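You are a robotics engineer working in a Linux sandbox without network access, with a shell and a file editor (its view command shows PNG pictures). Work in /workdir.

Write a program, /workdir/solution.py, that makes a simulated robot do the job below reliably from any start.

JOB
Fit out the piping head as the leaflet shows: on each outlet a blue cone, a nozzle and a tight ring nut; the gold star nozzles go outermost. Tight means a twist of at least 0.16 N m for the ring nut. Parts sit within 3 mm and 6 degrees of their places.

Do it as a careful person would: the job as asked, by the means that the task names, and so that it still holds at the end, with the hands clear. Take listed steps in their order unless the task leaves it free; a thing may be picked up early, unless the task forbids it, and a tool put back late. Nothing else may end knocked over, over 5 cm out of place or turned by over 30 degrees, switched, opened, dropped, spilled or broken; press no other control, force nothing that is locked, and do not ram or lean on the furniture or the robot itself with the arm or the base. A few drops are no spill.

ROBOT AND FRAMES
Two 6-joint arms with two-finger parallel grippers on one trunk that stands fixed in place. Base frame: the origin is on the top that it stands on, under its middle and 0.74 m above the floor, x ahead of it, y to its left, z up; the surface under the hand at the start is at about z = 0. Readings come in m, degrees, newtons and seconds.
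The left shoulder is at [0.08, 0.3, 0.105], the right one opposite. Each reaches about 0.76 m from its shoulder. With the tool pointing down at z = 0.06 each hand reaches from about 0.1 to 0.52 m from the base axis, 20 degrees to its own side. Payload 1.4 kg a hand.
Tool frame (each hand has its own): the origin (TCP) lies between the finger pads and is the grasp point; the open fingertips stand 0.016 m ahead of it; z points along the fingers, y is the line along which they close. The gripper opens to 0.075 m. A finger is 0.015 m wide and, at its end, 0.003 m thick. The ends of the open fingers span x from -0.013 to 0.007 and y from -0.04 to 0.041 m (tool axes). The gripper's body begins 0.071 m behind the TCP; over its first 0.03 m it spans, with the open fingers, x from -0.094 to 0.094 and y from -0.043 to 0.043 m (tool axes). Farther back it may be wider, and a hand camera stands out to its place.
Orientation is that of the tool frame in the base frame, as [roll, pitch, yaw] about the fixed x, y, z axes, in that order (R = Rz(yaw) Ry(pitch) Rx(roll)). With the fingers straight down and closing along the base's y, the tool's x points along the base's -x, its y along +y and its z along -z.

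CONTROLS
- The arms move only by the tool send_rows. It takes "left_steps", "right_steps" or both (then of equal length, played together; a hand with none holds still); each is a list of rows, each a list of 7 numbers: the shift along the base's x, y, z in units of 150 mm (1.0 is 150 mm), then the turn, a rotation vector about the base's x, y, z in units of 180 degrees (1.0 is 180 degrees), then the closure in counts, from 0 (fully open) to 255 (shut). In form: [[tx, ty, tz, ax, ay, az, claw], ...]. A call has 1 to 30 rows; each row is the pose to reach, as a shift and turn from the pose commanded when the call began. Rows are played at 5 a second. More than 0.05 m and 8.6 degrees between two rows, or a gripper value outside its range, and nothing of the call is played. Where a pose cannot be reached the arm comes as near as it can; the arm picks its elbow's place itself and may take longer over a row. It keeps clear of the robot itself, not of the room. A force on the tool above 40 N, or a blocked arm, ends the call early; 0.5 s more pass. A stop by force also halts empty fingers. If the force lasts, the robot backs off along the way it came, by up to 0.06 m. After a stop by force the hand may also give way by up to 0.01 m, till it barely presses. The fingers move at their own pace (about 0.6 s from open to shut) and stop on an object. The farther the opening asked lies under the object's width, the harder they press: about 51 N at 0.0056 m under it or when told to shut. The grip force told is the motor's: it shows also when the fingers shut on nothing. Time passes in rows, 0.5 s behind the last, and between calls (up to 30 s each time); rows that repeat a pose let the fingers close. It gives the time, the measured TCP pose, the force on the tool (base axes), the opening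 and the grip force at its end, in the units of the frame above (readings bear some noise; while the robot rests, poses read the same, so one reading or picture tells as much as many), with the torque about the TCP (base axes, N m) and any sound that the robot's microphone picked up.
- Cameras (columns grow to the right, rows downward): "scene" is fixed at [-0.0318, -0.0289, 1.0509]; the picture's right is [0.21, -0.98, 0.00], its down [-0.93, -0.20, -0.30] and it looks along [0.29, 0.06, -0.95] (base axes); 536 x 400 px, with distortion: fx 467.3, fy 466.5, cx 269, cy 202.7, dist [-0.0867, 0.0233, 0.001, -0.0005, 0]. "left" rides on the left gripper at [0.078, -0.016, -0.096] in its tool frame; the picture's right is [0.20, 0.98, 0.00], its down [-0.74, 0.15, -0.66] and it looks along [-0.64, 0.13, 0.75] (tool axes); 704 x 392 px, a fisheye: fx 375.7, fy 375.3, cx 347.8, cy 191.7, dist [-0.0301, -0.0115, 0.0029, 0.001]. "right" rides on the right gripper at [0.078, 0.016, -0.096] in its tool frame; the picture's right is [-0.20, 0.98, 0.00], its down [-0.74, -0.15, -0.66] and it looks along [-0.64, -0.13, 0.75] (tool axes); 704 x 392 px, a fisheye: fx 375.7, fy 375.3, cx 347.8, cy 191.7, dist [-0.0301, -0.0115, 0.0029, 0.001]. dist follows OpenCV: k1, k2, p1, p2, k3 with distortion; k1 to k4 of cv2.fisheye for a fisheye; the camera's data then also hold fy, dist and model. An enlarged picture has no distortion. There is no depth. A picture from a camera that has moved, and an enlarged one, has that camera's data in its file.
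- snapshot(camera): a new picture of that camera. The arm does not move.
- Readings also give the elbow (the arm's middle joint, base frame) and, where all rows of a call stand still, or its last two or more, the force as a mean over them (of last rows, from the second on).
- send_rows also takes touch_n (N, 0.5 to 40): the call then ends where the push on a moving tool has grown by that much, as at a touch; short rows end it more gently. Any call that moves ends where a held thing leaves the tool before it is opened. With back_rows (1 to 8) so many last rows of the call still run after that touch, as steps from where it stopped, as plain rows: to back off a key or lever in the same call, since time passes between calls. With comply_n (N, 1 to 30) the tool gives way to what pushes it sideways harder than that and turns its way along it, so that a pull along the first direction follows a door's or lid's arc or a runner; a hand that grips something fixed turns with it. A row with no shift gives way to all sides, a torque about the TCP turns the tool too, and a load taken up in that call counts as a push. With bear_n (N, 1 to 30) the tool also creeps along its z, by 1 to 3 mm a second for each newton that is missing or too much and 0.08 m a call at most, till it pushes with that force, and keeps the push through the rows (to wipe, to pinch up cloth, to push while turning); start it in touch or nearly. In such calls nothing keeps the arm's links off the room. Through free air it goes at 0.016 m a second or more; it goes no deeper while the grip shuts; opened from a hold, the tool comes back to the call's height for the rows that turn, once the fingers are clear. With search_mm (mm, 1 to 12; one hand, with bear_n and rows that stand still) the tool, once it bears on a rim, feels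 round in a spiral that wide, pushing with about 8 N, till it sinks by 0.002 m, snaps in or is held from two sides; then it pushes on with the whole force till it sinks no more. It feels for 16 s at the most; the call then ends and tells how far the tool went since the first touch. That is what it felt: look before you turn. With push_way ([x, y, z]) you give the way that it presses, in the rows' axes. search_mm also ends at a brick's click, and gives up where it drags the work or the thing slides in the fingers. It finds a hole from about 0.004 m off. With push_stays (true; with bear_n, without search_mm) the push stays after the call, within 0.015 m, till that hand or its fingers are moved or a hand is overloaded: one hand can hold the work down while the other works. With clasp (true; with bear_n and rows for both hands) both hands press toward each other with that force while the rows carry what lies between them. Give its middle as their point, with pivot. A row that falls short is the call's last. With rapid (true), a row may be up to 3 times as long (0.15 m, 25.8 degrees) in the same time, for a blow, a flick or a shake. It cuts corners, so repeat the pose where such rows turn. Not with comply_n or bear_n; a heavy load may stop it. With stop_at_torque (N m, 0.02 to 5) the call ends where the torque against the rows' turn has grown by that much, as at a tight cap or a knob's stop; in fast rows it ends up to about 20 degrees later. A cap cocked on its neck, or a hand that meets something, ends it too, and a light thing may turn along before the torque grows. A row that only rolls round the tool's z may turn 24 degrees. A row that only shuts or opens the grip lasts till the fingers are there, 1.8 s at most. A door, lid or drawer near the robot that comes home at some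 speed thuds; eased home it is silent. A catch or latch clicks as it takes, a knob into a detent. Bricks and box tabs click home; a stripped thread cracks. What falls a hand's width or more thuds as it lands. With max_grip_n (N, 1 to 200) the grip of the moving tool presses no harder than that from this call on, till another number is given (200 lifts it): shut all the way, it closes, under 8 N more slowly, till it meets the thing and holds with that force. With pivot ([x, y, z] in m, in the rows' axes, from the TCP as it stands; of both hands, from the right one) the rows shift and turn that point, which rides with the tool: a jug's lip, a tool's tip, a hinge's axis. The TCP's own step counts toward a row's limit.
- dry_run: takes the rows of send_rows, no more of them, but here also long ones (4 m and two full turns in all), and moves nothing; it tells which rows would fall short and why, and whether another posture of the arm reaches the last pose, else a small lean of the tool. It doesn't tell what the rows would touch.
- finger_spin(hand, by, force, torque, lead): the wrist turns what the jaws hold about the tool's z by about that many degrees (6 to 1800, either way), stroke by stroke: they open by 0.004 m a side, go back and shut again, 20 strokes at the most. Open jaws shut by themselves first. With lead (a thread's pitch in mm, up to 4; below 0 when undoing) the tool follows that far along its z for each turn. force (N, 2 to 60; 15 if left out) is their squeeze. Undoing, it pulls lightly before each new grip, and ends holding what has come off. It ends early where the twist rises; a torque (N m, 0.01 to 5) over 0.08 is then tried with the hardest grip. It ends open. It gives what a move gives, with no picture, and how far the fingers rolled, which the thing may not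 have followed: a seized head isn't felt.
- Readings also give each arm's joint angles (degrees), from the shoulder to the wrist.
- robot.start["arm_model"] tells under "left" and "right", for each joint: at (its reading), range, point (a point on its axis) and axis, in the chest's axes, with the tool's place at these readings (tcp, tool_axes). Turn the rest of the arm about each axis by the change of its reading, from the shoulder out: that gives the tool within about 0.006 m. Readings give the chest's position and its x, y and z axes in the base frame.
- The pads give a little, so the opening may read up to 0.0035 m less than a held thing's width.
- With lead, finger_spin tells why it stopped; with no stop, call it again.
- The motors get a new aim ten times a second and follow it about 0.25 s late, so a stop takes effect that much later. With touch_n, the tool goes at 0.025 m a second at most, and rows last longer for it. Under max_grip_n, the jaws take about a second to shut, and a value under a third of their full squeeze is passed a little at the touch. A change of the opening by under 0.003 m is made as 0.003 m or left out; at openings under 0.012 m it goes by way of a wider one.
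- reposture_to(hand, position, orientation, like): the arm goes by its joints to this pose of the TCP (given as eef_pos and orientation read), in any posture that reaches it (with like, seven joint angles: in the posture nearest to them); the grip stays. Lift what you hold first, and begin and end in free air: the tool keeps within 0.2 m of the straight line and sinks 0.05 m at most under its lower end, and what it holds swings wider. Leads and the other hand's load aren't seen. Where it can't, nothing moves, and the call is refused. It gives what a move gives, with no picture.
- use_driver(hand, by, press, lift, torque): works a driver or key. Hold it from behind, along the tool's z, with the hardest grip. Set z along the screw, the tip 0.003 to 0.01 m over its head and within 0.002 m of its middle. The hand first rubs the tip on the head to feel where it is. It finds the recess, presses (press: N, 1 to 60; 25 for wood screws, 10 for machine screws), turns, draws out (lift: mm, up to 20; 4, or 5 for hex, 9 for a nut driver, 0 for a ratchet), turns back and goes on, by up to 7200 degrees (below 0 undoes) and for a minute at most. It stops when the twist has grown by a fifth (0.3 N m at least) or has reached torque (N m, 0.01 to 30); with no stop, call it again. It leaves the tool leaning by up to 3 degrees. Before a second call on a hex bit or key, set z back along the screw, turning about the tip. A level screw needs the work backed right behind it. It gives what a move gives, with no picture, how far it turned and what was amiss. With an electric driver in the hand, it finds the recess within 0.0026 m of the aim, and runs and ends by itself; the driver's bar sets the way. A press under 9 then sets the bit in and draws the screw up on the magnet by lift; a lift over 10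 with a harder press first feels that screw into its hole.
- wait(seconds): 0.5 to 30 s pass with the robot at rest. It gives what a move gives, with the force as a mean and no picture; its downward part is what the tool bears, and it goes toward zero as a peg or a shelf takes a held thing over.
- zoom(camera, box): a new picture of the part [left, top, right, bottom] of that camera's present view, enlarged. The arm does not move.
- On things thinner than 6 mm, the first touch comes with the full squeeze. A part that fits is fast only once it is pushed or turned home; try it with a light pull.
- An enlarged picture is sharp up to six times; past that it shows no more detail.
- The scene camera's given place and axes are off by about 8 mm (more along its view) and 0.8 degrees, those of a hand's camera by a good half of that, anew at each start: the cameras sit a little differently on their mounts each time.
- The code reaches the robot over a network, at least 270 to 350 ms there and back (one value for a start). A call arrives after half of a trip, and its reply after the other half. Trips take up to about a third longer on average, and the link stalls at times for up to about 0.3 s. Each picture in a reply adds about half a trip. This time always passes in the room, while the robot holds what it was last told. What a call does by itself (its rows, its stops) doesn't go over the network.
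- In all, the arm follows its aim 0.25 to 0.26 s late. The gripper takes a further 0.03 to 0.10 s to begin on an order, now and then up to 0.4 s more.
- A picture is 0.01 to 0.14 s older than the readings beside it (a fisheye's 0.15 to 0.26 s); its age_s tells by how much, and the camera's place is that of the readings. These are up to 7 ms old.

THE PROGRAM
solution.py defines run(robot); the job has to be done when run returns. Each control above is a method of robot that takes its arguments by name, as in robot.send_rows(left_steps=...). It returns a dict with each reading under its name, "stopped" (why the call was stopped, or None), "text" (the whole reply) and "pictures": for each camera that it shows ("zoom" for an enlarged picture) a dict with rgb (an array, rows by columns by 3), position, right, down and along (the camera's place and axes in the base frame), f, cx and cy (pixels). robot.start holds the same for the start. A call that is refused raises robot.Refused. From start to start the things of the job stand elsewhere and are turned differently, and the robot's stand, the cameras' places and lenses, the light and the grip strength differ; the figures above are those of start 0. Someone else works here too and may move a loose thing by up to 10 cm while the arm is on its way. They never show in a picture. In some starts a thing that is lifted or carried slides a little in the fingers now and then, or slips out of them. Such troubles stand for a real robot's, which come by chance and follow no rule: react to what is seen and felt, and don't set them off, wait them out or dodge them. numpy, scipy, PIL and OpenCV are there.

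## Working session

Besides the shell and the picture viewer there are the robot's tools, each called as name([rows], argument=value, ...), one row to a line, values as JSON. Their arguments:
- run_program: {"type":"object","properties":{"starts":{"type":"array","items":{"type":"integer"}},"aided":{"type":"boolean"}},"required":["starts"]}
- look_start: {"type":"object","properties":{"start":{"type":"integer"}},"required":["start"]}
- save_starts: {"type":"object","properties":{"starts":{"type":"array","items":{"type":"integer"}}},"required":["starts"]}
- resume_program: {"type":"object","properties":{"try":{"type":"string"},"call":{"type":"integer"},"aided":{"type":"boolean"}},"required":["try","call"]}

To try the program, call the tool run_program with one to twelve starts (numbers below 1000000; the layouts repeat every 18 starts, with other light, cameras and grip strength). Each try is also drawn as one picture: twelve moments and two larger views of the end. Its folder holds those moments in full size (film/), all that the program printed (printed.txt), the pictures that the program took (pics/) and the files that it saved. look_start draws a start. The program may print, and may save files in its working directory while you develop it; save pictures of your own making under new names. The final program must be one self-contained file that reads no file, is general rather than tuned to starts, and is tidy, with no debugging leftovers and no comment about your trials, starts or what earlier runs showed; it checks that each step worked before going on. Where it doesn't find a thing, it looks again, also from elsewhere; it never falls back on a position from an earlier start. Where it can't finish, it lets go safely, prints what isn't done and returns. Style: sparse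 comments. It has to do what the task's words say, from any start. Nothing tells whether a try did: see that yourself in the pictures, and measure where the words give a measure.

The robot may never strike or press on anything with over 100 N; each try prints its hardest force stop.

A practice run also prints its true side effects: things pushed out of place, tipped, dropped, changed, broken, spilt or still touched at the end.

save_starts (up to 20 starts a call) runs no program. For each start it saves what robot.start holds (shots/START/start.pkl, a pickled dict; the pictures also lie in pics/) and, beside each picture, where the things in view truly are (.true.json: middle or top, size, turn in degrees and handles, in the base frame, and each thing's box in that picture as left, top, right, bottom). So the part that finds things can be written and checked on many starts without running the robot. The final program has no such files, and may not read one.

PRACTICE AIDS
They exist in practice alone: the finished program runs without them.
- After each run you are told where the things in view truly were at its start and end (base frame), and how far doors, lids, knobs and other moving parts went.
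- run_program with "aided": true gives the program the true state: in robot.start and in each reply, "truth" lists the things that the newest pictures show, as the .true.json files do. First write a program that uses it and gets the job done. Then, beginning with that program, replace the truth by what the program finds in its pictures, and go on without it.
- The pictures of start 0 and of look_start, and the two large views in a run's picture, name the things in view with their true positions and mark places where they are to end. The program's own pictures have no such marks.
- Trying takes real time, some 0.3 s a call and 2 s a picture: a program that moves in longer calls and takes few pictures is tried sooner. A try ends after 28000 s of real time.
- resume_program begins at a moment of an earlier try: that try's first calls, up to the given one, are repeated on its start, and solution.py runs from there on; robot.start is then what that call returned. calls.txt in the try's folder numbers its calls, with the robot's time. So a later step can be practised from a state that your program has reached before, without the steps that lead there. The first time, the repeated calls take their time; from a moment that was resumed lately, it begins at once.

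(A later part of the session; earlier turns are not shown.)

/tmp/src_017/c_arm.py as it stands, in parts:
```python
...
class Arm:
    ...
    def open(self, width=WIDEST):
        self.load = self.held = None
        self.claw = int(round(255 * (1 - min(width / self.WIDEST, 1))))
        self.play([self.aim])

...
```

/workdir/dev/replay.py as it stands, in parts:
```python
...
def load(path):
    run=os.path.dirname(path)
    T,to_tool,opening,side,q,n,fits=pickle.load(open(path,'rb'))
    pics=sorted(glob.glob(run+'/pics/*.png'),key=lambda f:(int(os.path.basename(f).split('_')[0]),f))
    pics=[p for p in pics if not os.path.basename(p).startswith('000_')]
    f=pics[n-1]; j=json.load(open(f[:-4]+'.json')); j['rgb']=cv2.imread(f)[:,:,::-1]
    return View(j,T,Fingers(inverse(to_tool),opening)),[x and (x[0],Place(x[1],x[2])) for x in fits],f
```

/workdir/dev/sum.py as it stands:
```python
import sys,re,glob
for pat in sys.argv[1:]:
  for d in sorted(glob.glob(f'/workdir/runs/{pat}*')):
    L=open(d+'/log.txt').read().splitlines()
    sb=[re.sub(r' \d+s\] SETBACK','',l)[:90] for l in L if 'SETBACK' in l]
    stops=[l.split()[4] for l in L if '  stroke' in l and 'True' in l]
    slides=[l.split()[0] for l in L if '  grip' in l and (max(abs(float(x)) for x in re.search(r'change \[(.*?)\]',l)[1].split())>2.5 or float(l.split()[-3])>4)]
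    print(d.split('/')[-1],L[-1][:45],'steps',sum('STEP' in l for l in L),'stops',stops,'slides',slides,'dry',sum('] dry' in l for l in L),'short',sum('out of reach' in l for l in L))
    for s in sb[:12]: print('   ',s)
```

```bash
cd /workdir && python3 dev/sum.py 017 | cut -c1-220 && grep -v "servo" runs/017_start22/log.txt | cut -c1-260 | sed -n '/STEP/,$p' | tail -n 75
```

```text
017_start18 [801 1311s] real 2098.71 cpu 47.53 pics 118 steps 12 stops ['1103.85', '1080.66', '1081.1', '1074.25'] slides [] dry 0 short 0
017_start21 [756 1314s] real 2057.62 cpu 49.17 pics 118 steps 12 stops ['1176.05', '1079.48', '1081.24', '1072.69'] slides [] dry 0 short 0
017_start22 [306 505s] real 599.07 cpu 58.37 pics 54 steps 7 stops [] slides [] dry 23 short 23
    [233 the left arm stopped: stopped in row 2 (left hand): the held thing left the tool; the
    [264 the left arm stopped: it fell short of its aim
    [292 the left arm stopped: it fell short of its aim
    [295 the left arm stopped: it fell short of its aim
    [298 the left arm stopped: it fell short of its aim
    [301 the left arm stopped: it fell short of its aim
    [304 the left arm stopped: it fell short of its aim
017_start23 [802 1308s] real 2130.2 cpu 48.79 pics 119 steps 12 stops ['1072.85', '1012.55', '1045.07', '1068.85', '1073.81'] slides [] dry 0 short 0
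017_start24 [847 1433s] real 2344.5 cpu 57.9 pics 128 steps 14 stops ['1076.8', '1208.87', '1106.29', '1087.36'] slides ['[107', '[207', '[272'] dry 0 short 0
    [370 a plain lies otherwise than it seemed
017_start26 [804 1568s] real 2168.1 cpu 185.71 pics 145 steps 15 stops ['1152.24', '1084.26', '1083.29'] slides [] dry 0 short 0
    [197 a cone is not where it was seen
    [207 no way to grasp a cone was found
    [220 a cone is not where it was seen
    [235 a cone is not where it was seen
    [438 a plain is not where it was seen
017_start29 [885 1478s] real 2374.05 cpu 71.75 pics 137 steps 15 stops ['1162.01', '1082.42', '1077.03', '1074.34'] slides ['[65', '[461'] dry 0 short 4
    [281 the right arm stopped: stopped in row 6 (right hand): the held thing left the tool; t
017_start30 [798 1406s] real 2164.25 cpu 55.61 pics 128 steps 12 stops ['1080.1', '1091.7', '1077.5', '1082.57'] slides [] dry 0 short 0
017_start31 [789 1345s] real 2107.38 cpu 46.57 pics 118 steps 12 stops ['1080.55', '1162.25', '1080.21', '1082.69'] slides [] dry 0 short 0
017_start34 [911 1485s] real 2488.81 cpu 55.79 pics 128 steps 13 stops ['1071.95', '1077.94', '1081.25', '162.42', '182.03', '1102.33'] slides ['[296', '[383', '[722'] dry 0 short 1
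    [159 a cone is not where it was seen
    [872 the left arm stopped: it fell short of its aim
017_start51 [1277 2136s] real 3138.24 cpu 172.01 pics 195 steps 23 stops ['1084.81', '1082.86', '1092.36', '1081.76'] slides ['[182', '[279', '[492', '[964'] dry 0 short 9
    [63 a cone is not where it was seen
    [124 the left arm stopped: stopped in row 2 (left hand): the held thing left the tool; the
    [147 the left arm stopped: stopped in row 2 (left hand): the held thing left the tool; the
    [203 the right arm stopped: stopped in row 20 (right hand): the held thing left the tool; 
    [219 a cone lies otherwise than it seemed
    [245 the right arm stopped: stopped in row 28 (right hand): the held thing left the tool; 
    [1160 the left arm stopped: stopped in row 2 (left hand): the held thing left the tool; th
017_start53 [1179 1904s] real 3916.01 cpu 77.24 pics 163 steps 13 stops ['1086.19', '520.36', '1147.87', '1161.11', '1086.94'] slides ['[370'] dry 2 short 11
    [473 a nut is not where it was seen
    [646 the fingers did not get hold of the nut
    [1030 the right arm stopped: it fell short of its aim
    [1057 the right arm stopped: it fell short of its aim
    [1084 the right arm stopped: it fell short of its aim
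    [1110 the right arm stopped: it fell short of its aim
    [1137 the right arm stopped: it fell short of its aim
    [1171 the right arm stopped: it fell short of its aim
[243 411s] dry (15, 0.021, 0.017453292519943295) m and 1.0 degrees; no clear posture reaches the last pose from here; it does with the tool turned by [-21.0, 17.0, -12.0] degrees about the base axes)
[243 411s] plan left lean -114.0 pick 6.42 mount inf detour 9.2 [ 54.2 -18.5 131.9  80.1  11.6  50.2]
[243 411s]   route 1 0.12 [50. -3.]
[244 411s] dry (13, 0.007, 0.06981317007977318) 7 m and 4.0 degrees; no clear posture reaches the last pose from here; it does with the tool turned by [-11.0, 9.0, -3.0] degrees about the base axes)
[244 411s] plan left lean -132.0 pick 3.81 mount inf detour 13.4 [ 35.7  -7.2 128.5  79.2  -0.8  27.6]
[244 411s]   route 3 0.2 [50.   2.3]
[245 411s] dry (18, 0.004, 0.0) 4 m and 0.0 degrees; no clear posture reaches the last pose from here; it does with the tool turned by [-14.0, -2.0, 5.0] degrees about the base axes)
[245 411s] plan left lean -114.0 pick 8.27 mount inf detour 9.2 [ 59.2  -9.4 128.6  83.   15.2  61. ]
[245 411s]   route 1 0.15 [50.   4.2]
[246 411s] dry (15, 0.016, 0.0) 16 m and 0.0 degrees; no clear posture reaches the last pose from here; it does with the tool turned by [-15.0, 0.0, 0.0] degrees about the base axes)
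[246 411s] plan left lean -138.0 pick 5.24 mount inf detour 13.54 [ 33.2  -0.6 126.2  80.3  -2.4  25.1]
[246 411s]   route 3 0.2 [50.   4.7]
[247 411s] dry (19, 0.022, 0.0) 2 m and 0.0 degrees; no clear posture reaches the last pose from here; it does with the tool turned by [-14.0, -1.0, 6.0] degrees about the base axes)
[247 411s] plan left lean -144.0 pick 6.6 mount inf detour 13.72 [ 31.1   5.9 123.9  81.6  -3.8  23. ]
[247 411s]   route 3 0.19 [50.   6.5]
[248 411s] dry (19, 0.015, 0.0) 5 m and 0.0 degrees; no clear posture reaches the last pose from here; it does with the tool turned by [-13.0, -1.0, 8.0] degrees about the base axes)
[248 411s] plan left lean -132.0 pick 7.49 mount inf detour 13.4 [ 44.3   2.1 124.2  83.8   7.1  49.4]
[248 411s]   route 1 0.05 [50.   7.9]
[249 411s]   route 1 0.05 [50.   7.9]
[254 435s]   see cone 0.69 1.0 [109.  360.   18.9] [ 2.7 -0.8  3.4] [-52.9  -9.8 -19.6]
[255 438s]   !! None ["left hand out of reach, approached as far as the arm can: row 1 (row 1: the arm would meet the robot's body; short by 0.015 m and 3.0 degrees)"]
[256 439s]   !! None ["left hand out of reach, approached as far as the arm can: row 1 (row 1: the arm would meet the robot's body; short by 0.017 m and 4.0 degrees)"]
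[257 440s]   !! None ["left hand out of reach, approached as far as the arm can: row 1 (row 1: the arm would meet the robot's body; short by 0.021 m and 3.0 degrees)"]
[258 441s]   !! None ["left hand out of reach, approached as far as the arm can: row 1 (row 1: the arm would meet the robot's body; short by 0.022 m and 3.0 degrees)"]
[259 442s]   !! None ["left hand out of reach, approached as far as the arm can: row 1 (row 1: the arm would meet the robot's body; short by 0.023 m and 4.0 degrees)"]
[260 443s]   !! None ["left hand out of reach, approached as far as the arm can: row 1 (row 1: the arm would meet the robot's body; short by 0.023 m and 4.0 degrees)"]
[261 443s]   see cone 0.68 1.0 [109.1 359.9  18.8] [ 0.1 -0.   0.2] [-52.9  -9.8 -19.6]
[262 445s]   !! None ["left hand out of reach, approached as far as the arm can: row 1 (row 1: the arm would meet the robot's body; short by 0.019 m and 5.0 degrees)"]
[263 446s]   !! None ["left hand out of reach, approached as far as the arm can: row 1 (row 1: the arm would meet the robot's body; short by 0.018 m and 5.0 degrees)"]
[264 448s]   !! None ["left hand out of reach, approached as far as the arm can: row 1 (row 1: the arm would meet the robot's body; short by 0.021 m and 3.0 degrees)"]
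[264 448s] SETBACK the left arm stopped: it fell short of its aim
[266 450s] STEP cone [109.1 359.9  18.7] 110.05 to 1
[266 450s] plan left lean -108.0 pick 4.0 mount inf detour 8.04 [ 60.6 -10.5 128.4  84.1  17.1  63.8]
[266 450s]   route 1 0.13 [20.6 16.5]
[267 450s] dry (4, 0.01, 0.0) 1 m and 0.0 degrees; no clear posture reaches the last pose from here; it does with the tool turned by [-15.0, 0.0, -1.0] degrees about the base axes)
[267 450s] plan left lean -114.0 pick 4.35 mount inf detour 9.21 [ 49.9 -16.3 130.3  81.   10.4  48.6]
[267 450s]   route 1 0.2 [20.6  9.1]
[268 450s] dry (4, 0.02, 0.0) 2 m and 0.0 degrees; no clear posture reaches the last pose from here; it does with the tool turned by [-15.0, -1.0, 0.0] degrees about the base axes)
[268 450s] plan left lean -102.0 pick 8.04 mount inf detour 7.88 [ 66.7 -12.8 129.6  84.6  20.2  69. ]
[268 450s]   route 1 0.15 [20.6 14.7]
[269 450s] dry (5, 0.019, 0.0) 9 m and 0.0 degrees; no clear posture reaches the last pose from here; it does with the tool turned by [-10.0, 9.0, -7.0] degrees about the base axes)
[269 450s] plan left lean -138.0 pick 2.58 mount inf detour 13.54 [ 30.    1.9 124.7  81.7  -3.1  24.7]
[269 450s]   route 1 0.19 [20.6 12.4]
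[270 450s] dry (4, 0.016, 0.0) 6 m and 0.0 degrees; no clear posture reaches the last pose from here; it does with the tool turned by [-13.0, -1.0, 7.0] degrees about the base axes)
[270 450s] plan left lean 114.0 pick 8.14 mount inf detour 8.09 [ 85.3  -1.4 128.   89.8   0.6 -89.3]
[270 450s]   route 3 0.12 [20.6 18.5]
[271 450s] dry (17, 0.032, 0.0) d fall short: row 18 (row 18: the arm would meet the robot's body; short by 0.032 m and 0.0 degrees; no clear posture reaches the last pose from here)
[271 450s] plan left lean -84.0 pick 9.38 mount inf detour 7.01 [ 87.5  -0.8 128.2  90.5  29.3  93. ]
[271 450s]   route 3 0.1 [20.6 21.7]
[272 450s] dry (10, 0.008, 0.0) ll short: row 11, 12 (row 11: the arm would meet the robot's body; short by 0.008 m and 0.0 degrees; no clear posture reaches the last pose from here)
[272 450s] plan left lean -114.0 pick 7.75 mount inf detour 9.21 [ 42.8 -23.9 133.1  78.6   5.1  36.6]
[272 450s]   route 1 0.2 [20.6  1.4]
[273 450s] dry (3, 0.003, 0.06981317007977318) 3 m and 4.0 degrees; no clear posture reaches the last pose from here; it does with the tool turned by [-15.0, -2.0, 1.0] degrees about the base axes)
[273 450s] plan left lean -114.0 pick 8.41 mount inf detour 9.21 [ 54.9  -7.5 127.1  84.   14.1  59.2]
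[273 450s]   route 1 0.13 [20.6 17.9]
[274 450s]   route 1 0.13 [20.6 17.9]
[279 466s]   see cone 0.67 1.0 [109.2 359.4  18.8] [ 0.1 -0.5  0. ] [-52.9  -9.9 -19.8]
[284 473s]   see cone 0.63 1.0 [109.3 360.1  18.5] [ 0.1  0.4 -0.1] [-52.8 -10.  -19.9]
[291 484s]   !! None ["left hand out of reach, approached as far as the arm can: row 1 (row 1: the arm would meet the robot's body; short by 0.009 m and 1.0 degrees)"]
[292 485s]   !! None ["left hand out of reach, approached as far as the arm can: row 1 (row 1: the arm would meet the robot's body; short by 0.011 m and 1.0 degrees)"]
[292 485s] SETBACK the left arm stopped: it fell short of its aim
[294 488s]   !! None ["left hand out of reach, approached as far as the arm can: row 1 (row 1: the arm would meet the robot's body; short by 0.011 m and 1.0 degrees)"]
[295 489s]   !! None ["left hand out of reach, approached as far as the arm can: row 1 (row 1: the arm would meet the robot's body; short by 0.012 m and 1.0 degrees)"]
[295 489s] SETBACK the left arm stopped: it fell short of its aim
[297 492s]   !! None ["left hand out of reach, approached as far as the arm can: row 1 (row 1: the arm would meet the robot's body; short by 0.013 m and 1.0 degrees)"]
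[298 493s]   !! None ["left hand out of reach, approached as far as the arm can: row 1 (row 1: the arm would meet the robot's body; short by 0.015 m and 1.0 degrees)"]
[298 493s] SETBACK the left arm stopped: it fell short of its aim
[300 495s]   !! None ["left hand out of reach, approached as far as the arm can: row 1 (row 1: the arm would meet the robot's body; short by 0.015 m and 1.0 degrees)"]
[301 496s]   !! None ["left hand out of reach, approached as far as the arm can: row 1 (row 1: the arm would meet the robot's body; short by 0.015 m and 1.0 degrees)"]
[301 496s] SETBACK the left arm stopped: it fell short of its aim
[303 499s]   !! None ["left hand out of reach, approached as far as the arm can: row 1 (row 1: the arm would meet the robot's body; short by 0.015 m and 1.0 degrees)"]
[304 500s]   !! None ["left hand out of reach, approached as far as the arm can: row 1 (row 1: the arm would meet the robot's body; short by 0.015 m and 1.0 degrees)"]
[304 500s] SETBACK the left arm stopped: it fell short of its aim
[305 502s]   route 1 0.31 [-2.9 50. ]
[306 505s] real 599.07 cpu 58.37 pics 54
```

```bash
cd /workdir && grep -v "servo\|route" runs/017_start22/log.txt | cut -c1-170 | sed -n '/^\[1[0-9][0-9] /,/^\[243/p' | head -70; python3 - <<'EOF'
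import pickle,numpy as np
np.set_printoptions(precision=1,suppress=True,linewidth=200)
for r in pickle.load(open('/workdir/runs/017_start22/rec.pkl','rb')):
    if 226<=r[0]<=236 or 284<=r[0]<=296: print(r[0],r[1],np.degrees(r[2]),np.degrees(r[3]),r[4],r[6])
EOF
ls runs/017_start22/d_02*.jpg
```

```text
[101 174s]   grip 0.87 0.79 change [ 1.2  0.8 -0.7] 0.43 w 21.2
[105 184s]   grip 0.9 0.79 change [ 0.  -0.1  0. ] 0.14 w 21.2
[105 184s]   outlet outlet 0.77 0.95 [218.4  -5.3  60.6] [-3.8  0.4 -2. ] [ 0.8  0.2 57.3]
[109 189s]   grip 0.87 0.79 change [ 0.1  0.  -0. ] 0.12 w 21.2
[116 200s]   pressed [-1.6 -0.2  0. ] 9.34
[122 208s]   grip 0.87 0.79 change [ 0.4 -0.  -0.2] 1.73 w 21.2
[122 208s]   outlet outlet 0.78 0.95 [220.3  -8.2  62.1] [-0.8 -1.5 -0.4] [ 0.4 -0.  57.3]
[127 215s]   grip 0.88 0.79 change [-0.1 -0.   0.1] 0.0 w 21.2
[132 224s]   pressed [ 1.3  2.9 -0. ] 0.66
[137 229s]   see cone 0.87 1.0 [220.8  -7.4  66.9] [-1.3 -2.4 -0.5] [ 0.6 -0.2 57.3]
[137 229s]   seated [-0.5 -0.5  0. ] -0.01 0.28
[137 229s] STEP cone [ 95.1 419.   14.8] 106.34 to 0
[137 229s] plan left lean -84.0 pick 2.04 mount inf detour 6.98 [ 86.1 -22.5 132.1  76.8  23.2  85.7]
[139 242s] dry (11, 0.008, 0.0) ll short: row 12, 13 (row 12: the arm would meet the robot's body; short by 0.008 m and 0.0 degrees; no clear posture reaches the last pos
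[139 242s] plan left lean 78.0 pick 2.04 mount inf detour 7.11 [121.2  -6.7 133.8  74.5  19.6 -57.4]
[140 242s] dry (17, 0.023, 0.05235987755982989) ll short: row 18, 19 (row 18: the arm would meet the robot's body; short by 0.023 m and 3.0 degrees; no clear posture reac
[140 242s] plan left lean -108.0 pick 1.3 mount inf detour 8.01 [ 60.1 -15.7 128.8  74.5   3.5  60.4]
[141 242s] dry (12, 0.008, 0.0) 08 m and 0.0 degrees; no clear posture reaches the last pose from here; it does with the tool turned by [-15.0, 0.0, 0.0] degrees about th
[141 242s] plan left lean 102.0 pick 1.54 mount inf detour 7.93 [ 97.8 -21.  133.1  76.7   3.2 -82.6]
[142 242s] dry (16, 0.015, 0.0) ll short: row 17, 18 (row 17: the arm would meet the robot's body; short by 0.015 m and 0.0 degrees; no clear posture reaches the last pos
[142 242s] plan left lean 72.0 pick 3.7 mount inf detour 6.96 [125.5  -1.  133.4  74.4  22.6 -51.9]
[143 242s] dry (16, 0.008, 0.13962634015954636) hort: row 17, 18, 19 (row 17: the arm would meet the robot's body; short by 0.008 m and 8.0 degrees; no clear posture reac
[143 242s] plan left lean -78.0 pick 3.82 mount inf detour 6.84 [ 93.3 -21.2 132.4  78.5  28.   93.5]
[144 242s] dry (11, 0.012, 0.0) ll short: row 12, 13 (row 12: the arm would meet the robot's body; short by 0.012 m and 0.0 degrees; no clear posture reaches the last pos
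[144 242s] plan left lean 108.0 pick 3.0 mount inf detour 8.23 [ 90.7 -21.9 132.3  77.7  -1.6 -89.6]
[145 242s] dry (16, 0.012, 0.0) ll short: row 17, 18 (row 17: the arm would meet the robot's body; short by 0.012 m and 0.0 degrees; no clear posture reaches the last pos
[145 242s] plan left lean -114.0 pick 2.79 mount inf detour 9.17 [ 55.  -11.7 127.5  74.9  -0.6  55.4]
[151 254s]   see cone 0.66 1.0 [ 98.6 416.   20.9] [ 3.5 -3.1  6.2] [-54.4  -3.5 -17.7]
[154 258s]   see cone 0.65 1.0 [100.1 417.2  20.1] [ 1.   1.1 -0.2] [-54.3  -3.5 -17.8]
[161 268s]   grip 0.76 0.89 change [-0.8  0.7  0.1] 0.57 w 29.0
[165 282s]   grip 0.75 0.89 change [ 0.  0. -0.] 0.03 w 29.0
[177 300s]   see cone 0.85 1.0 [183.6 436.8  32.4] [-2.9 -1.7 -2.3] [ 40.4 -23.2  33.4]
[177 300s]   moved cone [-2.9 -1.7 -2.3]
[177 300s] STEP cone [183.6 436.8  32.4] 54.37 to 0
[177 300s] plan left lean 24.0 pick 0.56 mount 0.68 detour inf [ 16.6   8.4 112.6  79.5 -21.6  42.5]
[183 313s]   see cone 0.84 1.0 [183.9 438.7  33. ] [0.2 1.9 0.7] [ 41.1 -24.1  31.8]
[188 320s]   see cone 0.81 1.0 [185.5 438.1  31.8] [ 1.2 -0.1  0.1] [ 40.7 -24.2  32.2]
[196 332s]   grip 0.84 0.79 change [0.8 0.3 1.2] 1.48 w 20.0
[200 340s]   grip 0.85 0.79 change [-0.1 -0.   0.1] 0.08 w 20.0
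[200 340s]   outlet outlet 0.75 1.0 [223.4 204.4  62.5] [ 0.7  0.8 -0.3] [ 1.1  0.3 57.3]
[204 345s]   grip 0.83 0.79 change [ 0.1 -0.  -0.2] 0.07 w 20.0
[209 354s]   pressed [ 1. -0. -0.] 0.1
[214 359s]   see cone 0.84 1.0 [224.  205.3  66.6] [-0.4  1.  -0.5] [ 1.1  0.  57.3]
[214 359s]   seated [ 0.9  1.3 -0. ] -0.71 0.39
[214 359s] STEP cone [112.5 356.1  17.2] 107.61 to 1
[214 359s] plan left lean -114.0 pick 2.69 mount inf detour 9.2 [ 42.  -14.  129.9  80.9   8.6  48.9]
[215 359s] dry (20, 0.014, 0.0) 14 m and 0.0 degrees; no clear posture reaches the last pose from here; it does with the tool turned by [-15.0, 2.0, 1.0] degrees about th
[215 359s] plan left lean -96.0 pick 6.49 mount inf detour 7.52 [ 64.8 -12.4 130.1  85.1  21.3  74.1]
[216 359s] dry (16, 0.017, 0.0) 7 m and 0.0 degrees; no clear posture reaches the last pose from here; it does with the tool turned by [-9.0, 10.0, -7.0] degrees about th
[216 359s] plan left lean -132.0 pick 1.89 mount inf detour 13.4 [ 24.8  -2.3 126.8  80.5  -2.9  27.7]
[217 359s] dry (18, 0.013, 0.0) 13 m and 0.0 degrees; no clear posture reaches the last pose from here; it does with the tool turned by [-14.0, 1.0, 6.0] degrees about th
[217 359s] plan left lean -108.0 pick 7.5 mount inf detour 8.04 [ 52.4  -8.4 127.9  84.1  15.1  63.5]
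[223 376s]   see cone 0.65 1.0 [113.4 355.1  18.8] [ 1.  -1.   1.6] [-54.2   0.2 -18.7]
[226 381s]   see cone 0.74 1.0 [113.7 354.8  18.1] [ 0.6 -0.4 -0.6] [-54.2   0.1 -18.7]
[228 384s]   !! None ["left hand out of reach, approached as far as the arm can: row 1 (row 1: the arm would meet the robot's body; short by 0.003 m and 0.0 degrees)"]
[229 385s]   !! None ["left hand out of reach, approached as far as the arm can: row 1 (row 1: the arm would meet the robot's body; short by 0.005 m and 0.0 degrees)"]
[230 386s]   !! None ["left hand out of reach, approached as far as the arm can: row 1 (row 1: the arm would meet the robot's body; short by 0.011 m and 1.0 degrees)"]
[231 387s]   !! None ["left hand out of reach, approached as far as the arm can: row 1 (row 1: the arm would meet the robot's body; short by 0.013 m and 1.0 degrees)"]
[233 392s]   !! stopped in row 2 (left hand): the held thing left the tool; the commanded pose is now the measured one ['stopped in row 2 (left hand): the held thing left
[233 392s] SETBACK the left arm stopped: stopped in row 2 (left hand): the held thing left the tool; the commanded pose is now the measured one
[242 411s]   new cone [106.2 360.7  15.5] [-0.9 -0.2 -0.4] 0.52
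[242 411s] STEP cone [106.2 360.7  15.5] 112.52 to 1
[242 411s] plan left lean -108.0 pick 5.51 mount inf detour 8.04 [ 65.1 -12.1 129.9  83.4  18.3  66. ]
[243 411s] dry (15, 0.021, 0.017453292519943295) m and 1.0 degrees; no clear posture reaches the last pose from here; it does with the tool turned by [-21.0, 17.0, -12.0]
227 left [ 51.6  -9.9 127.5  84.8  15.6  64.1] [ 51.9  -9.8 126.3  86.5  15.4  64.9] [-0.6, 2.8, 1.0] 0.0441
228 left [ 51.4  -9.9 127.9  84.4  15.5  64.1] [ 51.9  -9.7 126.3  86.2  15.4  64.8] [1.3, 1.4, 1.2] 0.0441
229 left [ 51.4  -9.9 128.   84.2  15.5  64. ] [ 51.9  -9.9 126.6  85.9  15.4  64.8] [1.1, 2.0, 1.4] 0.0441
230 left [ 51.4  -9.9 128.   84.2  15.5  64. ] [ 51.9  -9.9 126.6  85.8  15.4  64.8] [0.5, 1.3, 0.9] 0.0441
231 left [ 51.4  -9.9 128.   84.2  15.5  64. ] [ 52.   -9.8 126.6  85.9  15.4  64.9] [1.0, 1.8, 1.3] 0.0441
232 left [ 51.4  -9.9 128.   84.2  15.5  64. ] [ 51.8  -9.8 126.6  86.7  15.4  64.7] [0.0, 4.4, 4.6] 0.0273
233 left [ 53.6  -9.9 123.1  90.7  15.   66.1] [ 53.6  -9.9 123.1  90.7  15.   66.1] [-0.1, -2.8, -2.6] 0.0
234 left [ 53.6  -9.9 123.1  90.7  15.   66.1] [ 53.5  -9.8 123.1  90.7  15.2  66.3] [0.5, 0.8, -0.5] 0.0
235 left [ 53.6  -9.9 123.1  90.7  15.   66.1] [ 53.6  -9.8 123.1  90.7  15.2  66.3] [0.9, -1.0, 0.7] 0.0151
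236 right [-70.   0.  85.  75.   0.   0.] [-69.9  -0.5  85.5  75.   -0.6  -0.4] [0.4, 0.0, 1.2] 0.0444
285 left [ 55.   -7.8 127.4  83.9  13.8  58.2] [ 55.8  -7.7 126.4  85.7  13.7  59.4] [-1.0, 3.8, 0.9] 0.0432
286 left [ 54.9  -7.7 124.1  87.9  13.8  60.4] [ 55.4  -7.7 124.9  86.3  13.7  59.4] [-1.4, -0.3, -1.7] 0.0432
287 left [ 54.8  -7.7 129.   81.9  15.4  59.7] [ 55.3  -7.7 127.5  84.6  14.   59.7] [-1.3, 6.0, 6.7] 0.0432
288 left [ 54.3  -9.6 128.   81.3  14.4  57.6] [ 54.7  -9.5 127.7  83.5  13.9  58.6] [-2.5, 2.9, 0.6] 0.0432
289 left [ 54.6  -5.8 127.8  82.8  14.1  58.3] [ 54.8  -7.8 127.   83.8  13.9  58.4] [-1.7, 0.5, 6.4] 0.0432
290 left [ 54.6  -5.8 127.8  82.8  14.1  58.3] [ 54.5  -6.9 127.   83.8  13.9  58.3] [-1.4, 0.8, 0.8] 0.0287
291 left [ 55.2  -6.2 126.   85.2  12.5  59.4] [ 54.9  -7.1 127.   83.9  13.8  58.5] [-0.1, -2.8, -1.0] 0.0287
292 left [ 55.3  -6.3 125.9  85.3  12.4  59.5] [ 55.   -7.  127.   83.9  13.7  58.5] [-0.3, -2.5, -1.3] 0.0287
293 left [ 55.3  -6.3 125.9  85.3  12.4  59.5] [ 55.   -7.  127.   83.9  13.7  58.5] [-0.6, -3.3, -1.7] 0.0287
294 left [ 55.3  -6.3 125.8  85.4  12.3  59.5] [ 55.   -7.  126.9  83.9  13.7  58.5] [0.3, -2.9, -1.0] 0.0287
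295 left [ 55.4  -6.3 125.6  85.6  12.2  59.7] [ 55.   -7.  126.9  84.2  13.6  58.6] [-0.3, -3.0, -2.1] 0.0287
296 left [ 55.4  -6.3 125.6  85.6  12.2  59.7] [ 55.   -7.  126.9  84.3  13.6  58.6] [0.0, -2.3, -1.6] 0.0287
runs/017_start22/d_0200_grip.jpg
runs/017_start22/d_0200_outlet.jpg
runs/017_start22/d_0204_grip.jpg
runs/017_start22/d_0214_locate.jpg
runs/017_start22/d_0223_locate.jpg
runs/017_start22/d_0226_locate.jpg
runs/017_start22/d_0239_seek.jpg
runs/017_start22/d_0242_seek.jpg
runs/017_start22/d_0254_locate.jpg
runs/017_start22/d_0261_locate.jpg
runs/017_start22/d_0279_locate.jpg
runs/017_start22/d_0284_locate.jpg
```

```bash
cd /workdir && grep -v "route" runs/017_start53/log.txt | sed -e 's/right hand out of reach, approached as far as the arm can//' | cut -c1-190 | sed -n '/^\[9[6-9][0-9] .*STEP/,/^\[1090/p' | head -80; python3 - <<'EOF'
import pickle,numpy as np
np.set_printoptions(precision=1,suppress=True,linewidth=200)
for r in pickle.load(open('/workdir/runs/017_start53/rec.pkl','rb')):
    if 1015<=r[0]<=1032 or 1050<=r[0]<=1058: print(r[0],r[1],np.degrees(r[2]),np.degrees(r[3]),r[4],r[6])
EOF
```

```text
[993 1651s] STEP nut [ 403.8 -359.6   21.2] 0.0 to 3
[993 1651s] plan right lean -12.0 pick 1.08 mount 10.95 detour inf [-23.   27.1  80.9  75.5 -13.1  66.2]
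[999 1661s]   see nut 0.65 1.0 [ 402.7 -360.1   20.7] [-1.1 -0.5 -0.5] [-0.   0.1 57.3]
[1000 1664s]   servo [8.  2.9] [-2.6  0.1 -1.7] [-0.2  0.1  0.4  0.1 -0.1 -0.2] [0.7 1.5 1.1 1.5 1.1 0.5 0.6 0.8 1.3 1.4 1.4 1.6]
[1001 1665s]   servo [7.2 2. ] [-0.1  1.7 -1.4] [ 0.1 -0.5  1.  -1.  -0.2  0.3] [0.7 1.5 1.1 1.4 1.1 0.5 0.5 0.8 1.1 1.4 1.4 1.5]
[1002 1665s]   see nut 0.63 1.0 [ 404.1 -358.5   20.5] [ 0.7  1.2 -0.7] [-0.3  0.4 57.3]
[1003 1667s]   servo [6.  2.3] [ 1.4 -1.2  1.8] [-0.3  0.3 -0.8  0.6 -0.3 -0.1] [0.7 1.5 1.1 1.2 1.1 0.8 0.5 1.1 1.1 1.4 1.4 1.5]
[1004 1668s]   servo [7.3 1. ] [-1.  -0.1  0.1] [-0.3 -0.4  0.6 -0.4 -0.3 -0.1] [0.7 1.5 1.1 1.3 1.1 0.8 0.6 1.1 1.1 1.4 1.4 1.5]
[1006 1672s]   servo [9.9] [ 1.2 -1.3 -0.6] [-0.1  0.2 -0.2 -0.1 -0.   0.1] [0.7 1.6 1.  1.3 1.1 0.8 0.6 1.1 1.1 1.5 1.4 1.5]
[1007 1674s]   servo [10.5] [-0.1  0.5  0.3] [ 0.1 -0.1  0.   0.  -0.   0.1] [0.7 1.6 1.  1.3 1.1 0.8 0.6 1.1 1.1 1.4 1.4 1.5]
[1008 1675s]   servo [9.7] [ 0.2 -1.6 -0.6] [-0.3  0.6 -0.6  0.5 -0.  -0. ] [0.6 1.6 1.1 1.3 1.1 0.8 0.6 1.1 1.1 1.6 1.4 1.5]
[1009 1675s]   grip 0.59 0.95 change [ 0.3 -0.1 -0.2] 0.22 w 43.1
[1013 1683s]   grip 0.57 0.95 change [-0.1 -0.1  0.1] 0.17 w 43.1
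[1013 1683s]   under 0.73 0.44 [ 1.2 -0.1  0.4]
[1013 1683s]   outlet star 0.62 0.87 [ 167.8 -308.    56.6] [-1.6 -1.  -2.2] [-14.2   0.3  55.5]
[1015 1686s]   servo [9.  3.8] [ 0.1  1.  -1.6] [ 0.4  0.1  0.4 -0.2  0.1  0.7] [0.6 1.3 1.1 1.2 1.1 0.8 0.6 0.8 1.  1.3 1.4 1.5]
[1016 1688s]   servo [8.3 1.7] [-0.6  0.3  2.2] [-0.1 -0.6 -0.3  0.4  0.1  0.4] [0.5 1.1 1.1 1.2 1.1 1.1 0.6 0.8 1.2 1.  1.4 1.5]
[1017 1689s]   servo [9.  1.5] [-1.4  0.3  0.4] [-0.1  0.2 -0.1  0.4  0.1  0.1] [0.5 1.1 1.1 1.5 1.1 1.1 0.7 0.7 1.2 1.  1.4 1.6]
[1018 1690s]   servo [9.9 0.9] [-0.7  0.5  0.7] [ 0.1 -0.2 -0.1  0.2  0.1  0.3] [0.5 1.1 1.1 1.6 1.1 1.1 0.7 0.7 1.3 1.  1.4 1.5]
[1019 1692s]   servo [9.7 0.8] [-0.3 -0.7 -0.6] [-0.2 -0.   0.1 -0.1  0.1 -0. ] [0.5 1.1 1.1 1.5 1.1 1.1 0.9 0.7 1.2 1.  1.4 1.6]
[1020 1693s]   servo [8.8 1.9] [-0.9  1.6  0.6] [ 0.5 -0.3  0.   0.3  0.1  0.6] [0.5 1.1 1.1 1.7 1.1 1.1 0.7 0.9 1.2 1.  1.4 1.4]
[1021 1693s]   grip 0.5 0.95 change [ 0.3  0.1 -0.1] 0.73 w 43.1
[1024 1697s]   servo [2.3 1.7 1.8 0.8] [-0.2 -0.1 -0.7] [ 0.9  0.5 -0.1 -0.1  0.7  0.6] [0.2 1.  1.1 1.6 1.1 0.9 0.7 0.9 1.5 1.  1.2 1.5]
[1025 1698s]   servo [3.5] [-1.9  0.9 -2.7] [ 0.1  0.2  0.6 -0.2  0.1  0.3] [0.3 1.  1.1 1.5 1.2 1.1 0.7 0.9 1.2 1.  1.2 1.5]
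[1026 1699s]   servo [3.5] [ 0.7  1.  -0. ] [ 0.3  0.7 -0.2 -0.  -0.2 -0.2] [0.3 1.  1.1 1.4 1.2 1.1 0.6 0.8 1.2 1.  1.2 1.5]
[1028 1704s]   pressed [0.3 1.1 0.1] 0.28
[1029 1704s] dry (22, 0.0, 0.06981317007977318) .0 m and 4.0 degrees; no clear posture reaches the last pose from here; it does with the tool turned by [-5.0, 14.0, 2.0] degrees about the ba
[1030 1706s]   !! None [": row 4 (row 4: the arm would meet the robot's body; short by 0.001 m and 8.0 degrees)"]
[1030 1706s] SETBACK the right arm stopped: it fell short of its aim
[1034 1712s]   servo [10.1] [ 2.9 -0.3 -0. ] [ 1.  -0.1 -0.1 -0.7 -0.1 -0. ] [0.7 0.9 1.1 1.4 1.2 1.  0.6 0.8 1.2 1.3 1.2 1.5]
[1035 1713s]   servo [11.6] [ 1.6 -0.3  0.4] [ 0.6 -0.4 -0.1 -0.4 -0.1 -0.4] [1.  0.7 1.  1.4 1.2 0.9 0.6 0.8 1.2 1.5 1.2 1.5]
[1036 1714s]   servo [10.6] [-0.3  0.7 -0.3] [ 0.2  0.   0.1  0.  -0.  -0. ] [1.1 0.7 1.  1.4 1.2 0.9 0.6 0.8 1.2 1.5 1.2 1.5]
[1037 1715s]   servo [10.1] [ 0.1 -0.3  0.1] [ 0.   0.1 -0.1 -0.   0.  -0.2] [1.1 0.7 1.  1.4 1.2 0.8 0.6 0.8 1.2 1.5 1.2 1.5]
[1042 1722s]   nut 0.69 0.84 [ 168.7 -307.1   53. ] [-1.3  0.1  0.6] [-13.4  -0.3  55.7]
[1043 1724s]   servo [8.  1.4] [0.5 1.3 0.2] [ 0.5 -0.6  0.2 -0.2 -0.1  0.2] [1.1 0.7 1.  1.4 1.2 0.8 0.3 0.8 1.3 1.5 1.2 1.3]
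[1044 1726s]   servo [7.4 1.3] [-0.5  1.1 -0.5] [ 0.1 -0.6  0.3 -0.1 -0.2  0. ] [1.1 0.7 1.  1.4 1.2 0.8 0.2 0.8 1.2 1.5 1.2 1.2]
[1045 1727s]   servo [10.   1.1] [-0.6  0.8  0.5] [-0.1  0.3 -0.2  0.3 -0.2 -0.2] [1.1 0.7 1.  1.6 1.2 0.8 0.2 0.7 1.3 1.5 1.2 1.1]
[1046 1728s]   servo [10.6  0.7] [-0.4  0.4 -0.6] [-0.3  0.3  0.1  0.  -0.3 -0.4] [1.1 0.7 1.  1.6 1.2 0.8 0.3 0.7 1.2 1.5 1.2 1.2]
[1047 1729s]   servo [9.7 0.9] [ 0.3  0.7 -0.6] [-0.   0.4  0.1 -0.1 -0.3 -0.2] [1.1 0.7 1.  1.5 1.2 0.8 0.2 0.7 1.2 1.5 1.2 1.1]
[1048 1730s]   servo [9.5 1.1] [-0.3  0.4 -1.3] [-0.2  0.3  0.3 -0.2 -0.3 -0.4] [1.1 0.7 1.  1.4 1.2 0.8 0.2 0.7 1.1 1.5 1.2 1.1]
[1052 1733s]   nut 0.62 0.72 [ 169.2 -308.4   53.3] [ 0.5 -1.2  0.3] [-13.3  -0.   55.7]
[1054 1736s]   servo [3.6 2.6 0.7] [-0.5  0.  -0.5] [ 0.2 -0.3  0.2 -0.1  0.1 -0.2] [0.9 0.8 1.  1.4 1.2 0.7 0.2 0.7 1.1 1.4 1.2 1.2]
[1057 1742s]   !! None [": row 6 (row 6: the arm would meet the robot's body; short by 0.0 m and 8.0 degrees)"]
[1057 1742s] SETBACK the right arm stopped: it fell short of its aim
[1061 1748s]   servo [10.1] [ 0.6 -1.4  0.8] [-0.3 -0.  -0.2 -0.   0.  -0.3] [0.8 0.8 0.9 1.4 1.2 0.5 0.2 0.7 1.1 1.4 1.2 1.2]
[1062 1749s]   servo [9.9] [-0.6 -0.4  0.4] [-0.2 -0.1 -0.1  0.2  0.  -0.3] [0.6 0.7 0.9 1.4 1.2 0.5 0.2 0.7 1.1 1.3 1.2 1.2]
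[1063 1750s]   servo [9.6] [-0.2 -0.2 -0.4] [ 0.1  0.1  0.  -0.1  0.1 -0.2] [0.7 0.8 0.9 1.4 1.2 0.5 0.2 0.7 1.1 1.4 1.2 1.2]
[1064 1752s]   servo [10.2] [0.4 0.5 0.3] [ 0.4 -0.1 -0.1 -0.   0.   0.2] [0.8 0.8 0.9 1.4 1.2 0.5 0.2 0.7 1.1 1.4 1.2 1.2]
[1069 1758s]   nut 0.7 0.84 [ 168.8 -307.4   52.9] [-1.2 -0.2  0.5] [-13.4  -0.3  55.7]
[1070 1760s]   servo [8.3 0.7] [ 0.2  0.6 -0.2] [ 0.2  0.1  0.  -0.  -0.   0.2] [0.8 0.9 0.9 1.4 1.2 0.5 0.2 0.7 1.1 1.4 1.2 1. ]
[1071 1761s]   servo [7.9 1.1] [-0.9  0.6 -0.3] [ 0.1 -0.   0.1  0.1 -0.1 -0.2] [0.8 0.8 0.9 1.4 1.2 0.5 0.2 0.7 1.  1.4 1.2 1.1]
[1072 1762s]   servo [10.1  0.9] [-0.6  0.5  0.2] [ 0.  -0.1  0.   0.2 -0.1 -0.3] [0.8 0.8 0.9 1.5 1.2 0.5 0.2 0.7 1.1 1.4 1.2 1.2]
[1073 1764s]   servo [10.4  0.9] [ 0.1  0.8 -0.5] [ 0.2  0.1  0.1 -0.1 -0.1 -0.1] [0.8 0.8 0.9 1.5 1.2 0.5 0.2 0.7 1.  1.4 1.2 1.1]
[1074 1765s]   servo [9.7 0.8] [-0.1  0.8  0.1] [ 0.1  0.   0.   0.1 -0.1  0. ] [0.8 0.8 0.9 1.5 1.2 0.5 0.2 0.7 1.  1.4 1.2 1. ]
[1075 1766s]   servo [10.1  1.1] [-0.8  0.7 -0.4] [-0.1  0.   0.1  0.1 -0.2 -0.2] [0.8 0.8 0.9 1.5 1.2 0.5 0.2 0.7 0.9 1.4 1.2 1. ]
[1079 1769s]   nut 0.62 0.72 [ 169.  -308.3   53.1] [ 0.1 -0.9  0.2] [-13.3  -0.1  55.7]
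[1081 1772s]   servo [3.2 1.2 0.6] [ 0.2 -0.3 -0.5] [ 0.2  0.   0.1 -0.2  0.1 -0.2] [1.  0.9 0.9 1.5 1.2 0.5 0.3 0.7 0.9 1.3 1.2 1.3]
[1084 1777s]   !! None [": row 6 (row 6: the arm would meet the robot's body; short by 0.0 m and 8.0 degrees)"]
[1084 1777s] SETBACK the right arm stopped: it fell short of its aim
[1088 1783s]   servo [10.1] [-0.7  0.3  0.2] [-0.2 -0.   0.   0.2  0.   0.3] [0.9 0.9 0.9 1.5 1.2 0.6 0.3 0.7 0.9 1.2 1.2 1.3]
[1089 1784s]   servo [9.7] [-0.  -1.  -0.5] [-0.5  0.   0.1 -0.1  0.  -0. ] [0.6 0.9 0.9 1.5 1.2 0.6 0.3 0.7 0.9 1.3 1.2 1.3]
[1090 1786s]   servo [10.4] [ 0.6 -1.3 -0.3] [-0.2  0.  -0.  -0.3  0.1 -0.2] [0.5 0.9 0.9 1.5 1.2 0.5 0.3 0.7 0.9 1.4 1.2 1.3]
1015 right [-31.  -29.4 111.6  96.2 -12.4   8.3] [-31.2 -29.9 111.5  97.3 -12.4   7.3] [-3.2, -1.3, 0.3] 0.0431
1016 right [-31.6 -33.5 113.7  99.4 -12.4   6.2] [-31.5 -32.7 112.4  98.6 -12.4   7.2] [1.7, -0.7, 1.7] 0.0431
1017 right [-30.1 -31.3 116.2  94.4 -12.4   9.4] [-31.  -31.9 114.9  96.1 -12.4   7.8] [-2.2, -1.3, 2.1] 0.0431
1018 right [-29.3 -31.7 118.9  91.1 -12.4  10.1] [-30.1 -32.  117.6  92.8 -12.4   8.6] [-1.0, -1.9, 1.4] 0.0431
1019 right [-28.7 -30.5 121.5  87.8 -12.4  10.7] [-29.8 -31.2 120.3  89.3 -12.4   9. ] [-0.8, -1.5, 1.6] 0.0431
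1020 right [-27.9 -29.8 123.8  84.5 -12.4  11.4] [-28.4 -30.8 122.6  86.4 -12.4  10.3] [-1.9, -1.2, 1.5] 0.0431
1022 right [-29.3 -30.5 123.   84.5 -12.4   8.8] [-29.4 -30.6 122.6  85.8 -12.4   9.4] [0.4, 1.7, 0.5] 0.0431
1023 right [-28.2 -32.4 123.9  85.4 -12.4  11.3] [-29.2 -31.5 122.7  85.9 -12.5   9.6] [0.5, -3.4, 0.7] 0.0431
1024 right [-27.3 -29.9 123.1  85.7 -10.5  12.2] [-27.9 -30.8 122.8  85.8 -11.6  10.7] [-0.5, -1.0, -0.3] 0.0431
1025 right [-28.5 -30.5 125.4  82.9 -13.3   9.3] [-28.2 -30.6 124.5  84.2 -12.1  10.6] [1.3, 0.2, 1.4] 0.0431
1026 right [-27.2 -29.  124.7  81.8 -12.4  10.2] [-27.7 -29.9 124.5  83.2 -12.4  10.3] [-1.4, -0.7, 1.3] 0.0431
1027 right [-27.7 -29.9 124.5  83.2 -12.4  10.3] [-27.8 -29.9 124.5  83.2 -12.4  10.3] [2.2, -0.7, 0.1] 0.0431
1028 right [-27.5 -29.5 125.5  81.8 -12.4  10.6] [-27.8 -29.7 124.7  83.1 -12.5  10. ] [0.1, -2.8, 5.0] 0.0431
1030 right [-38.1 -32.2 128.   84.4 -17.2  18.7] [-37.1 -32.  126.6  83.6 -15.8  17. ] [2.8, -2.2, 4.0] 0.0431
1031 left [70.  0. 85. 75.  0.  0.] [69.8 -0.4 84.8 75.4 -0.2 -0.6] [0.3, -0.4, -0.3] 0.0577
1032 right [-38.1 -32.2 128.   84.4 -17.2  18.7] [-37.1 -31.9 126.6  83.6 -15.8  17.1] [1.6, -3.1, 5.8] 0.0431
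1051 right [-18.  -27.8 122.4  82.   -7.1   5.4] [-18.4 -28.1 123.4  82.8  -8.5   6.8] [-2.1, 0.0, -1.6] 0.058
1053 right [-20.8 -30.1 123.1  84.8  -8.1   4.9] [-20.  -29.1 123.2  83.6  -8.    5.4] [1.6, 1.0, -0.4] 0.058
1054 right [-18.8 -29.4 123.2  82.4  -8.    7.4] [-18.9 -29.1 123.3  83.4  -8.    6. ] [-0.6, -2.3, -1.1] 0.058
1055 right [-18.8 -29.4 123.2  82.4  -8.    7.4] [-18.8 -29.1 123.3  83.4  -8.2   6.5] [1.5, -0.1, 0.7] 0.0428
1057 right [-37.5 -32.5 127.7  85.  -16.2  21.5] [-36.8 -31.8 126.2  84.5 -15.   19.6] [2.6, -1.4, 2.9] 0.0428
1058 left [70.  0. 85. 75.  0.  0.] [69.8 -0.4 84.8 75.4 -0.2 -0.6] [-0.1, -0.2, 0.4] 0.0577
```

```bash
cd /workdir && grep -v "route\|servo" runs/017_start26/log.txt | cut -c1-170 | sed -n '1,/^\[4[5-9][0-9] /p' | grep -v "grip\|outlet\|pressed\|holder" | head -80
```

```text
[44 71s] cone [290.9 286.5  26.6] [ 0.   0.  57.3] 3 1.27
[44 71s] cone [ 180.6 -123.8   15.8] [ 0.   0.  57.3] 3 0.52
[44 71s] cone [ 282.5 -223.9   26.4] [ 0.   0.  57.3] 2 0.43
[44 71s] cone [ 139.9 -125.9   17.8] [-30.2 -45.3 -17.8] 2 0.37
[44 71s] star [364.2  56.8  34.3] [ 0.   0.  57.3] 4 1.01
[44 71s] star [486.  -30.   32.5] [-4.3  1.1 57.1] 6 0.79
[44 71s] plain [490.6  56.4  10.3] [ 3.2 -7.  56.8] 1 0.15
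[44 71s] plain [ 404.5 -183.4   34.4] [ 0.   0.  57.3] 1 0.12
[44 71s] nut [380.3 -54.1  21.1] [ 0.   0.  57.3] 4 1.18
[44 71s] nut [ 412.6 -283.3   20.3] [ 0.   0.  57.3] 3 0.75
[44 71s] nut [327.1 204.3  21. ] [ 0.   0.  57.3] 2 0.59
[44 71s] nut [371.  369.5  21. ] [ 0.   0.  57.3] 2 0.55
[44 71s] board [336.  -4.] 3.0 head [ 0.5  0.1 57.3]
[44 71s] left [ 0.7  0.2 -0.2 -0.8  0.4 -3.  -0.5  0.4 -0.2 -0.3 -0.   0.3  0.2] [ 0.5  0.4  0.1 -6.5  3.6 -1.4] [ 0.3  0.5 -0.1]
[44 71s] right [ 0.5 -0.3 -0.1 -2.3 -1.1 -0.6  0.2  0.3 -0.4 -0.1  0.   0.1 -0.4] [-0.5 -0.4  0.3 -8.  -2.5  1. ] [0.2 0.6 0.2]
[44 71s] STEP cone [ 282.5 -223.9   26.4] 0.0 to 3
[44 71s] plan right lean 6.0 pick 0.08 mount 0.11 detour inf [ 18.5  -0.7 110.6  67.2   1.   -0.4]
[50 92s]   see cone 0.84 1.0 [ 282.9 -223.8   29.1] [0.5 0.1 2.7] [ 1.3  0.4 57.3]
[53 97s]   see cone 0.83 1.0 [ 282.5 -224.1   27.5] [ 0.4 -0.1  0.8] [ 0.8  0.2 57.3]
[80 136s]   see cone 0.8 1.0 [ 264.9 -118.1   66.3] [-1.5 -1.5  0. ] [ 0.8 -0.1 57.3]
[80 136s]   seated [-1.4 -0.9  0. ] -0.24 0.36
[80 136s] STEP cone [290.4 286.2  26.6] 0.0 to 0
[80 136s] plan left lean 6.0 pick 0.08 mount 0.1 detour inf [ -2.9  -2.4 111.6  65.9  -1.7  -9.2]
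[87 150s]   see cone 0.89 1.0 [292.8 288.4  28. ] [2.4 2.3 1.4] [ 0.7  0.3 57.3]
[91 155s]   see cone 0.88 1.0 [292.5 289.4  26.7] [ 1.8  2.6 -0.1] [ 0.4  0.3 57.3]
[115 192s]   see cone 0.82 1.0 [257.5  93.7  66.6] [ 0.1  0.8 -0.7] [ 0.8  0.7 57.3]
[115 192s]   seated [ 1.3  1.5 -0. ] 0.6 0.56
[115 192s] STEP cone [ 179.6 -123.8   15.4] 0.0 to 2
[115 192s] plan right lean 6.0 pick 0.53 mount 0.15 detour inf [ 50.1  -5.5 117.1  68.2   6.   51.2]
[122 208s]   see cone 0.8 1.0 [ 180.2 -123.4   16.9] [0.7 0.4 1.4] [-5.4 -0.9 57. ]
[126 215s]   see cone 0.81 1.0 [ 180.8 -122.7   16.9] [0.8 1.  0.8] [-5.3 -1.1 57. ]
[156 258s]   see cone 0.79 1.0 [261.9 -46.6  67.6] [-1.5 -0.5  0.6] [ 0.8 -0.4 57.3]
[156 258s]   seated [-1.6 -0.   0. ] 0.57 0.49
[156 258s] STEP cone [ 140.  -126.4   15.7] 108.66 to 1
[156 258s] plan right lean -96.0 pick 0.58 mount inf detour 7.84 [ 64.7 -15.  125.6  60.4   3.4   9.4]
[162 273s]   see cone 0.74 1.0 [ 139.1 -124.7   15. ] [-0.9  1.7 -0.7] [-30.4 -44.1 -20.2]
[168 280s]   see cone 0.75 1.0 [ 137.7 -124.7   15. ] [-1.5  0.8 -0.1] [-30.5 -44.2 -20. ]
[189 316s]   see cone 0.77 1.0 [ 239.8 -231.5   26.4] [ 2.5 -2.1 -1.2] [-19.8  41.6  34.1]
[189 316s]   moved cone [ 2.5 -2.1 -1.2]
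[189 316s] STEP cone [ 239.8 -231.5   26.4] 53.46 to 1
[189 316s] plan left lean -12.0 pick 0.66 mount 0.53 detour inf [-73.8  37.8  67.   34.4  -5.8  -3.1]
[197 336s] SETBACK a cone is not where it was seen
[207 362s]   new cone [255.3 -39.7   6. ] [-0.   0.1 -1. ] 0.5
[207 362s] STEP cone [255.3 -39.7   6. ] 176.26 to 1
[207 362s] SETBACK no way to grasp a cone was found
[212 380s]   new cone [ 247.  -235.7   23.3] [-0.4  0.7  0.6] 0.66
[212 380s] STEP cone [ 247.  -235.7   23.3] 52.82 to 1
[212 380s] plan left lean -12.0 pick 0.65 mount 0.53 detour inf [-73.5  40.   63.7  36.4  -7.1  -4.7]
[220 404s] SETBACK a cone is not where it was seen
[227 424s]   new cone [ 247.6 -236.6   22.8] [-0.4  0.7  0.6] 0.69
[227 424s] STEP cone [ 247.6 -236.6   22.8] 53.54 to 1
[227 424s] plan left lean -12.0 pick 0.67 mount 0.53 detour inf [-73.2  39.5  64.9  34.6  -5.7  -2.9]
[235 447s] SETBACK a cone is not where it was seen
[245 480s]   new nut [  97.2 -233.8   19.6] [ 1.   0.  -0.2] 0.43
[271 554s]   new plain [475.6  85.4  31.1] [0.1 0.1 1. ] 0.44
[351 772s] STEP star [362.8  57.2  34.4] 0.0 to 0
[351 772s] plan left lean 6.0 pick 0.18 mount 0.11 detour inf [-39.9  31.7  68.3  74.8  -0.3   4.1]
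[357 786s]   see star 0.64 1.0 [365.   57.1  35.7] [ 2.2 -0.1  1.3] [ 0.8  0.6 57.3]
[360 790s]   see star 0.66 1.0 [365.3  57.8  35. ] [1.6 0.8 0.5] [ 0.8  0.5 57.3]
[373 811s]   under 0.67 0.6 [ 0.  -0.4  0.1]
[387 829s]   see star 0.71 1.0 [257.2  94.5  87.3] [ 1.1  1.2 -0.1] [ 0.8  0.6 57.3]
[387 829s]   seated [ 0.1  2.4 -0. ] 0.55 0.52
[387 829s] STEP star [484.9 -30.8  32.6] 4.79 to 3
[387 829s] plan right lean 18.0 pick 0.41 mount 0.37 detour inf [33.7 44.3 49.6 68.3  9.4 14.2]
[394 848s]   see star 0.67 1.0 [487.7 -27.9  36.8] [2.8 2.9 4.2] [ 1.  -0.3 57.3]
[399 855s]   see star 0.68 1.0 [488.4 -28.4  31.6] [ 1.7  1.6 -0.7] [ 1.6 -0.  57.3]
[414 878s]   under 0.65 0.57 [0.1 0.1 0.1]
[431 900s]   see star 0.71 1.0 [ 266.1 -115.4   86.6] [-0.9  0.5 -0.1] [ 0.8 -0.4 57.3]
[431 900s]   seated [-2.4  1.3  0. ] 0.14 0.3
[431 900s] STEP plain [491.   57.2  10.8] 7.4 to 2
[431 900s] plan left lean 24.0 pick 2.86 mount 0.65 detour inf [-30.9  46.   49.7  67.7   2.6  20.7]
[438 917s] SETBACK a plain is not where it was seen
[440 921s] STEP plain [ 402.1 -184.    34.4] 0.0 to 2
[440 921s] plan right lean 12.0 pick 0.18 mount 0.19 detour inf [18.6 20.4 85.  65.5  1.4 -0. ]
[447 937s]   see plain 0.8 1.0 [ 403.6 -181.5   33.1] [ 1.5  2.5 -1.3] [ 0.8 -0.1 57.3]
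[451 942s]   see plain 0.81 1.0 [ 403.2 -182.    33.3] [-0.2  0.6 -0.7] [ 0.8 -0.  57.3]
```

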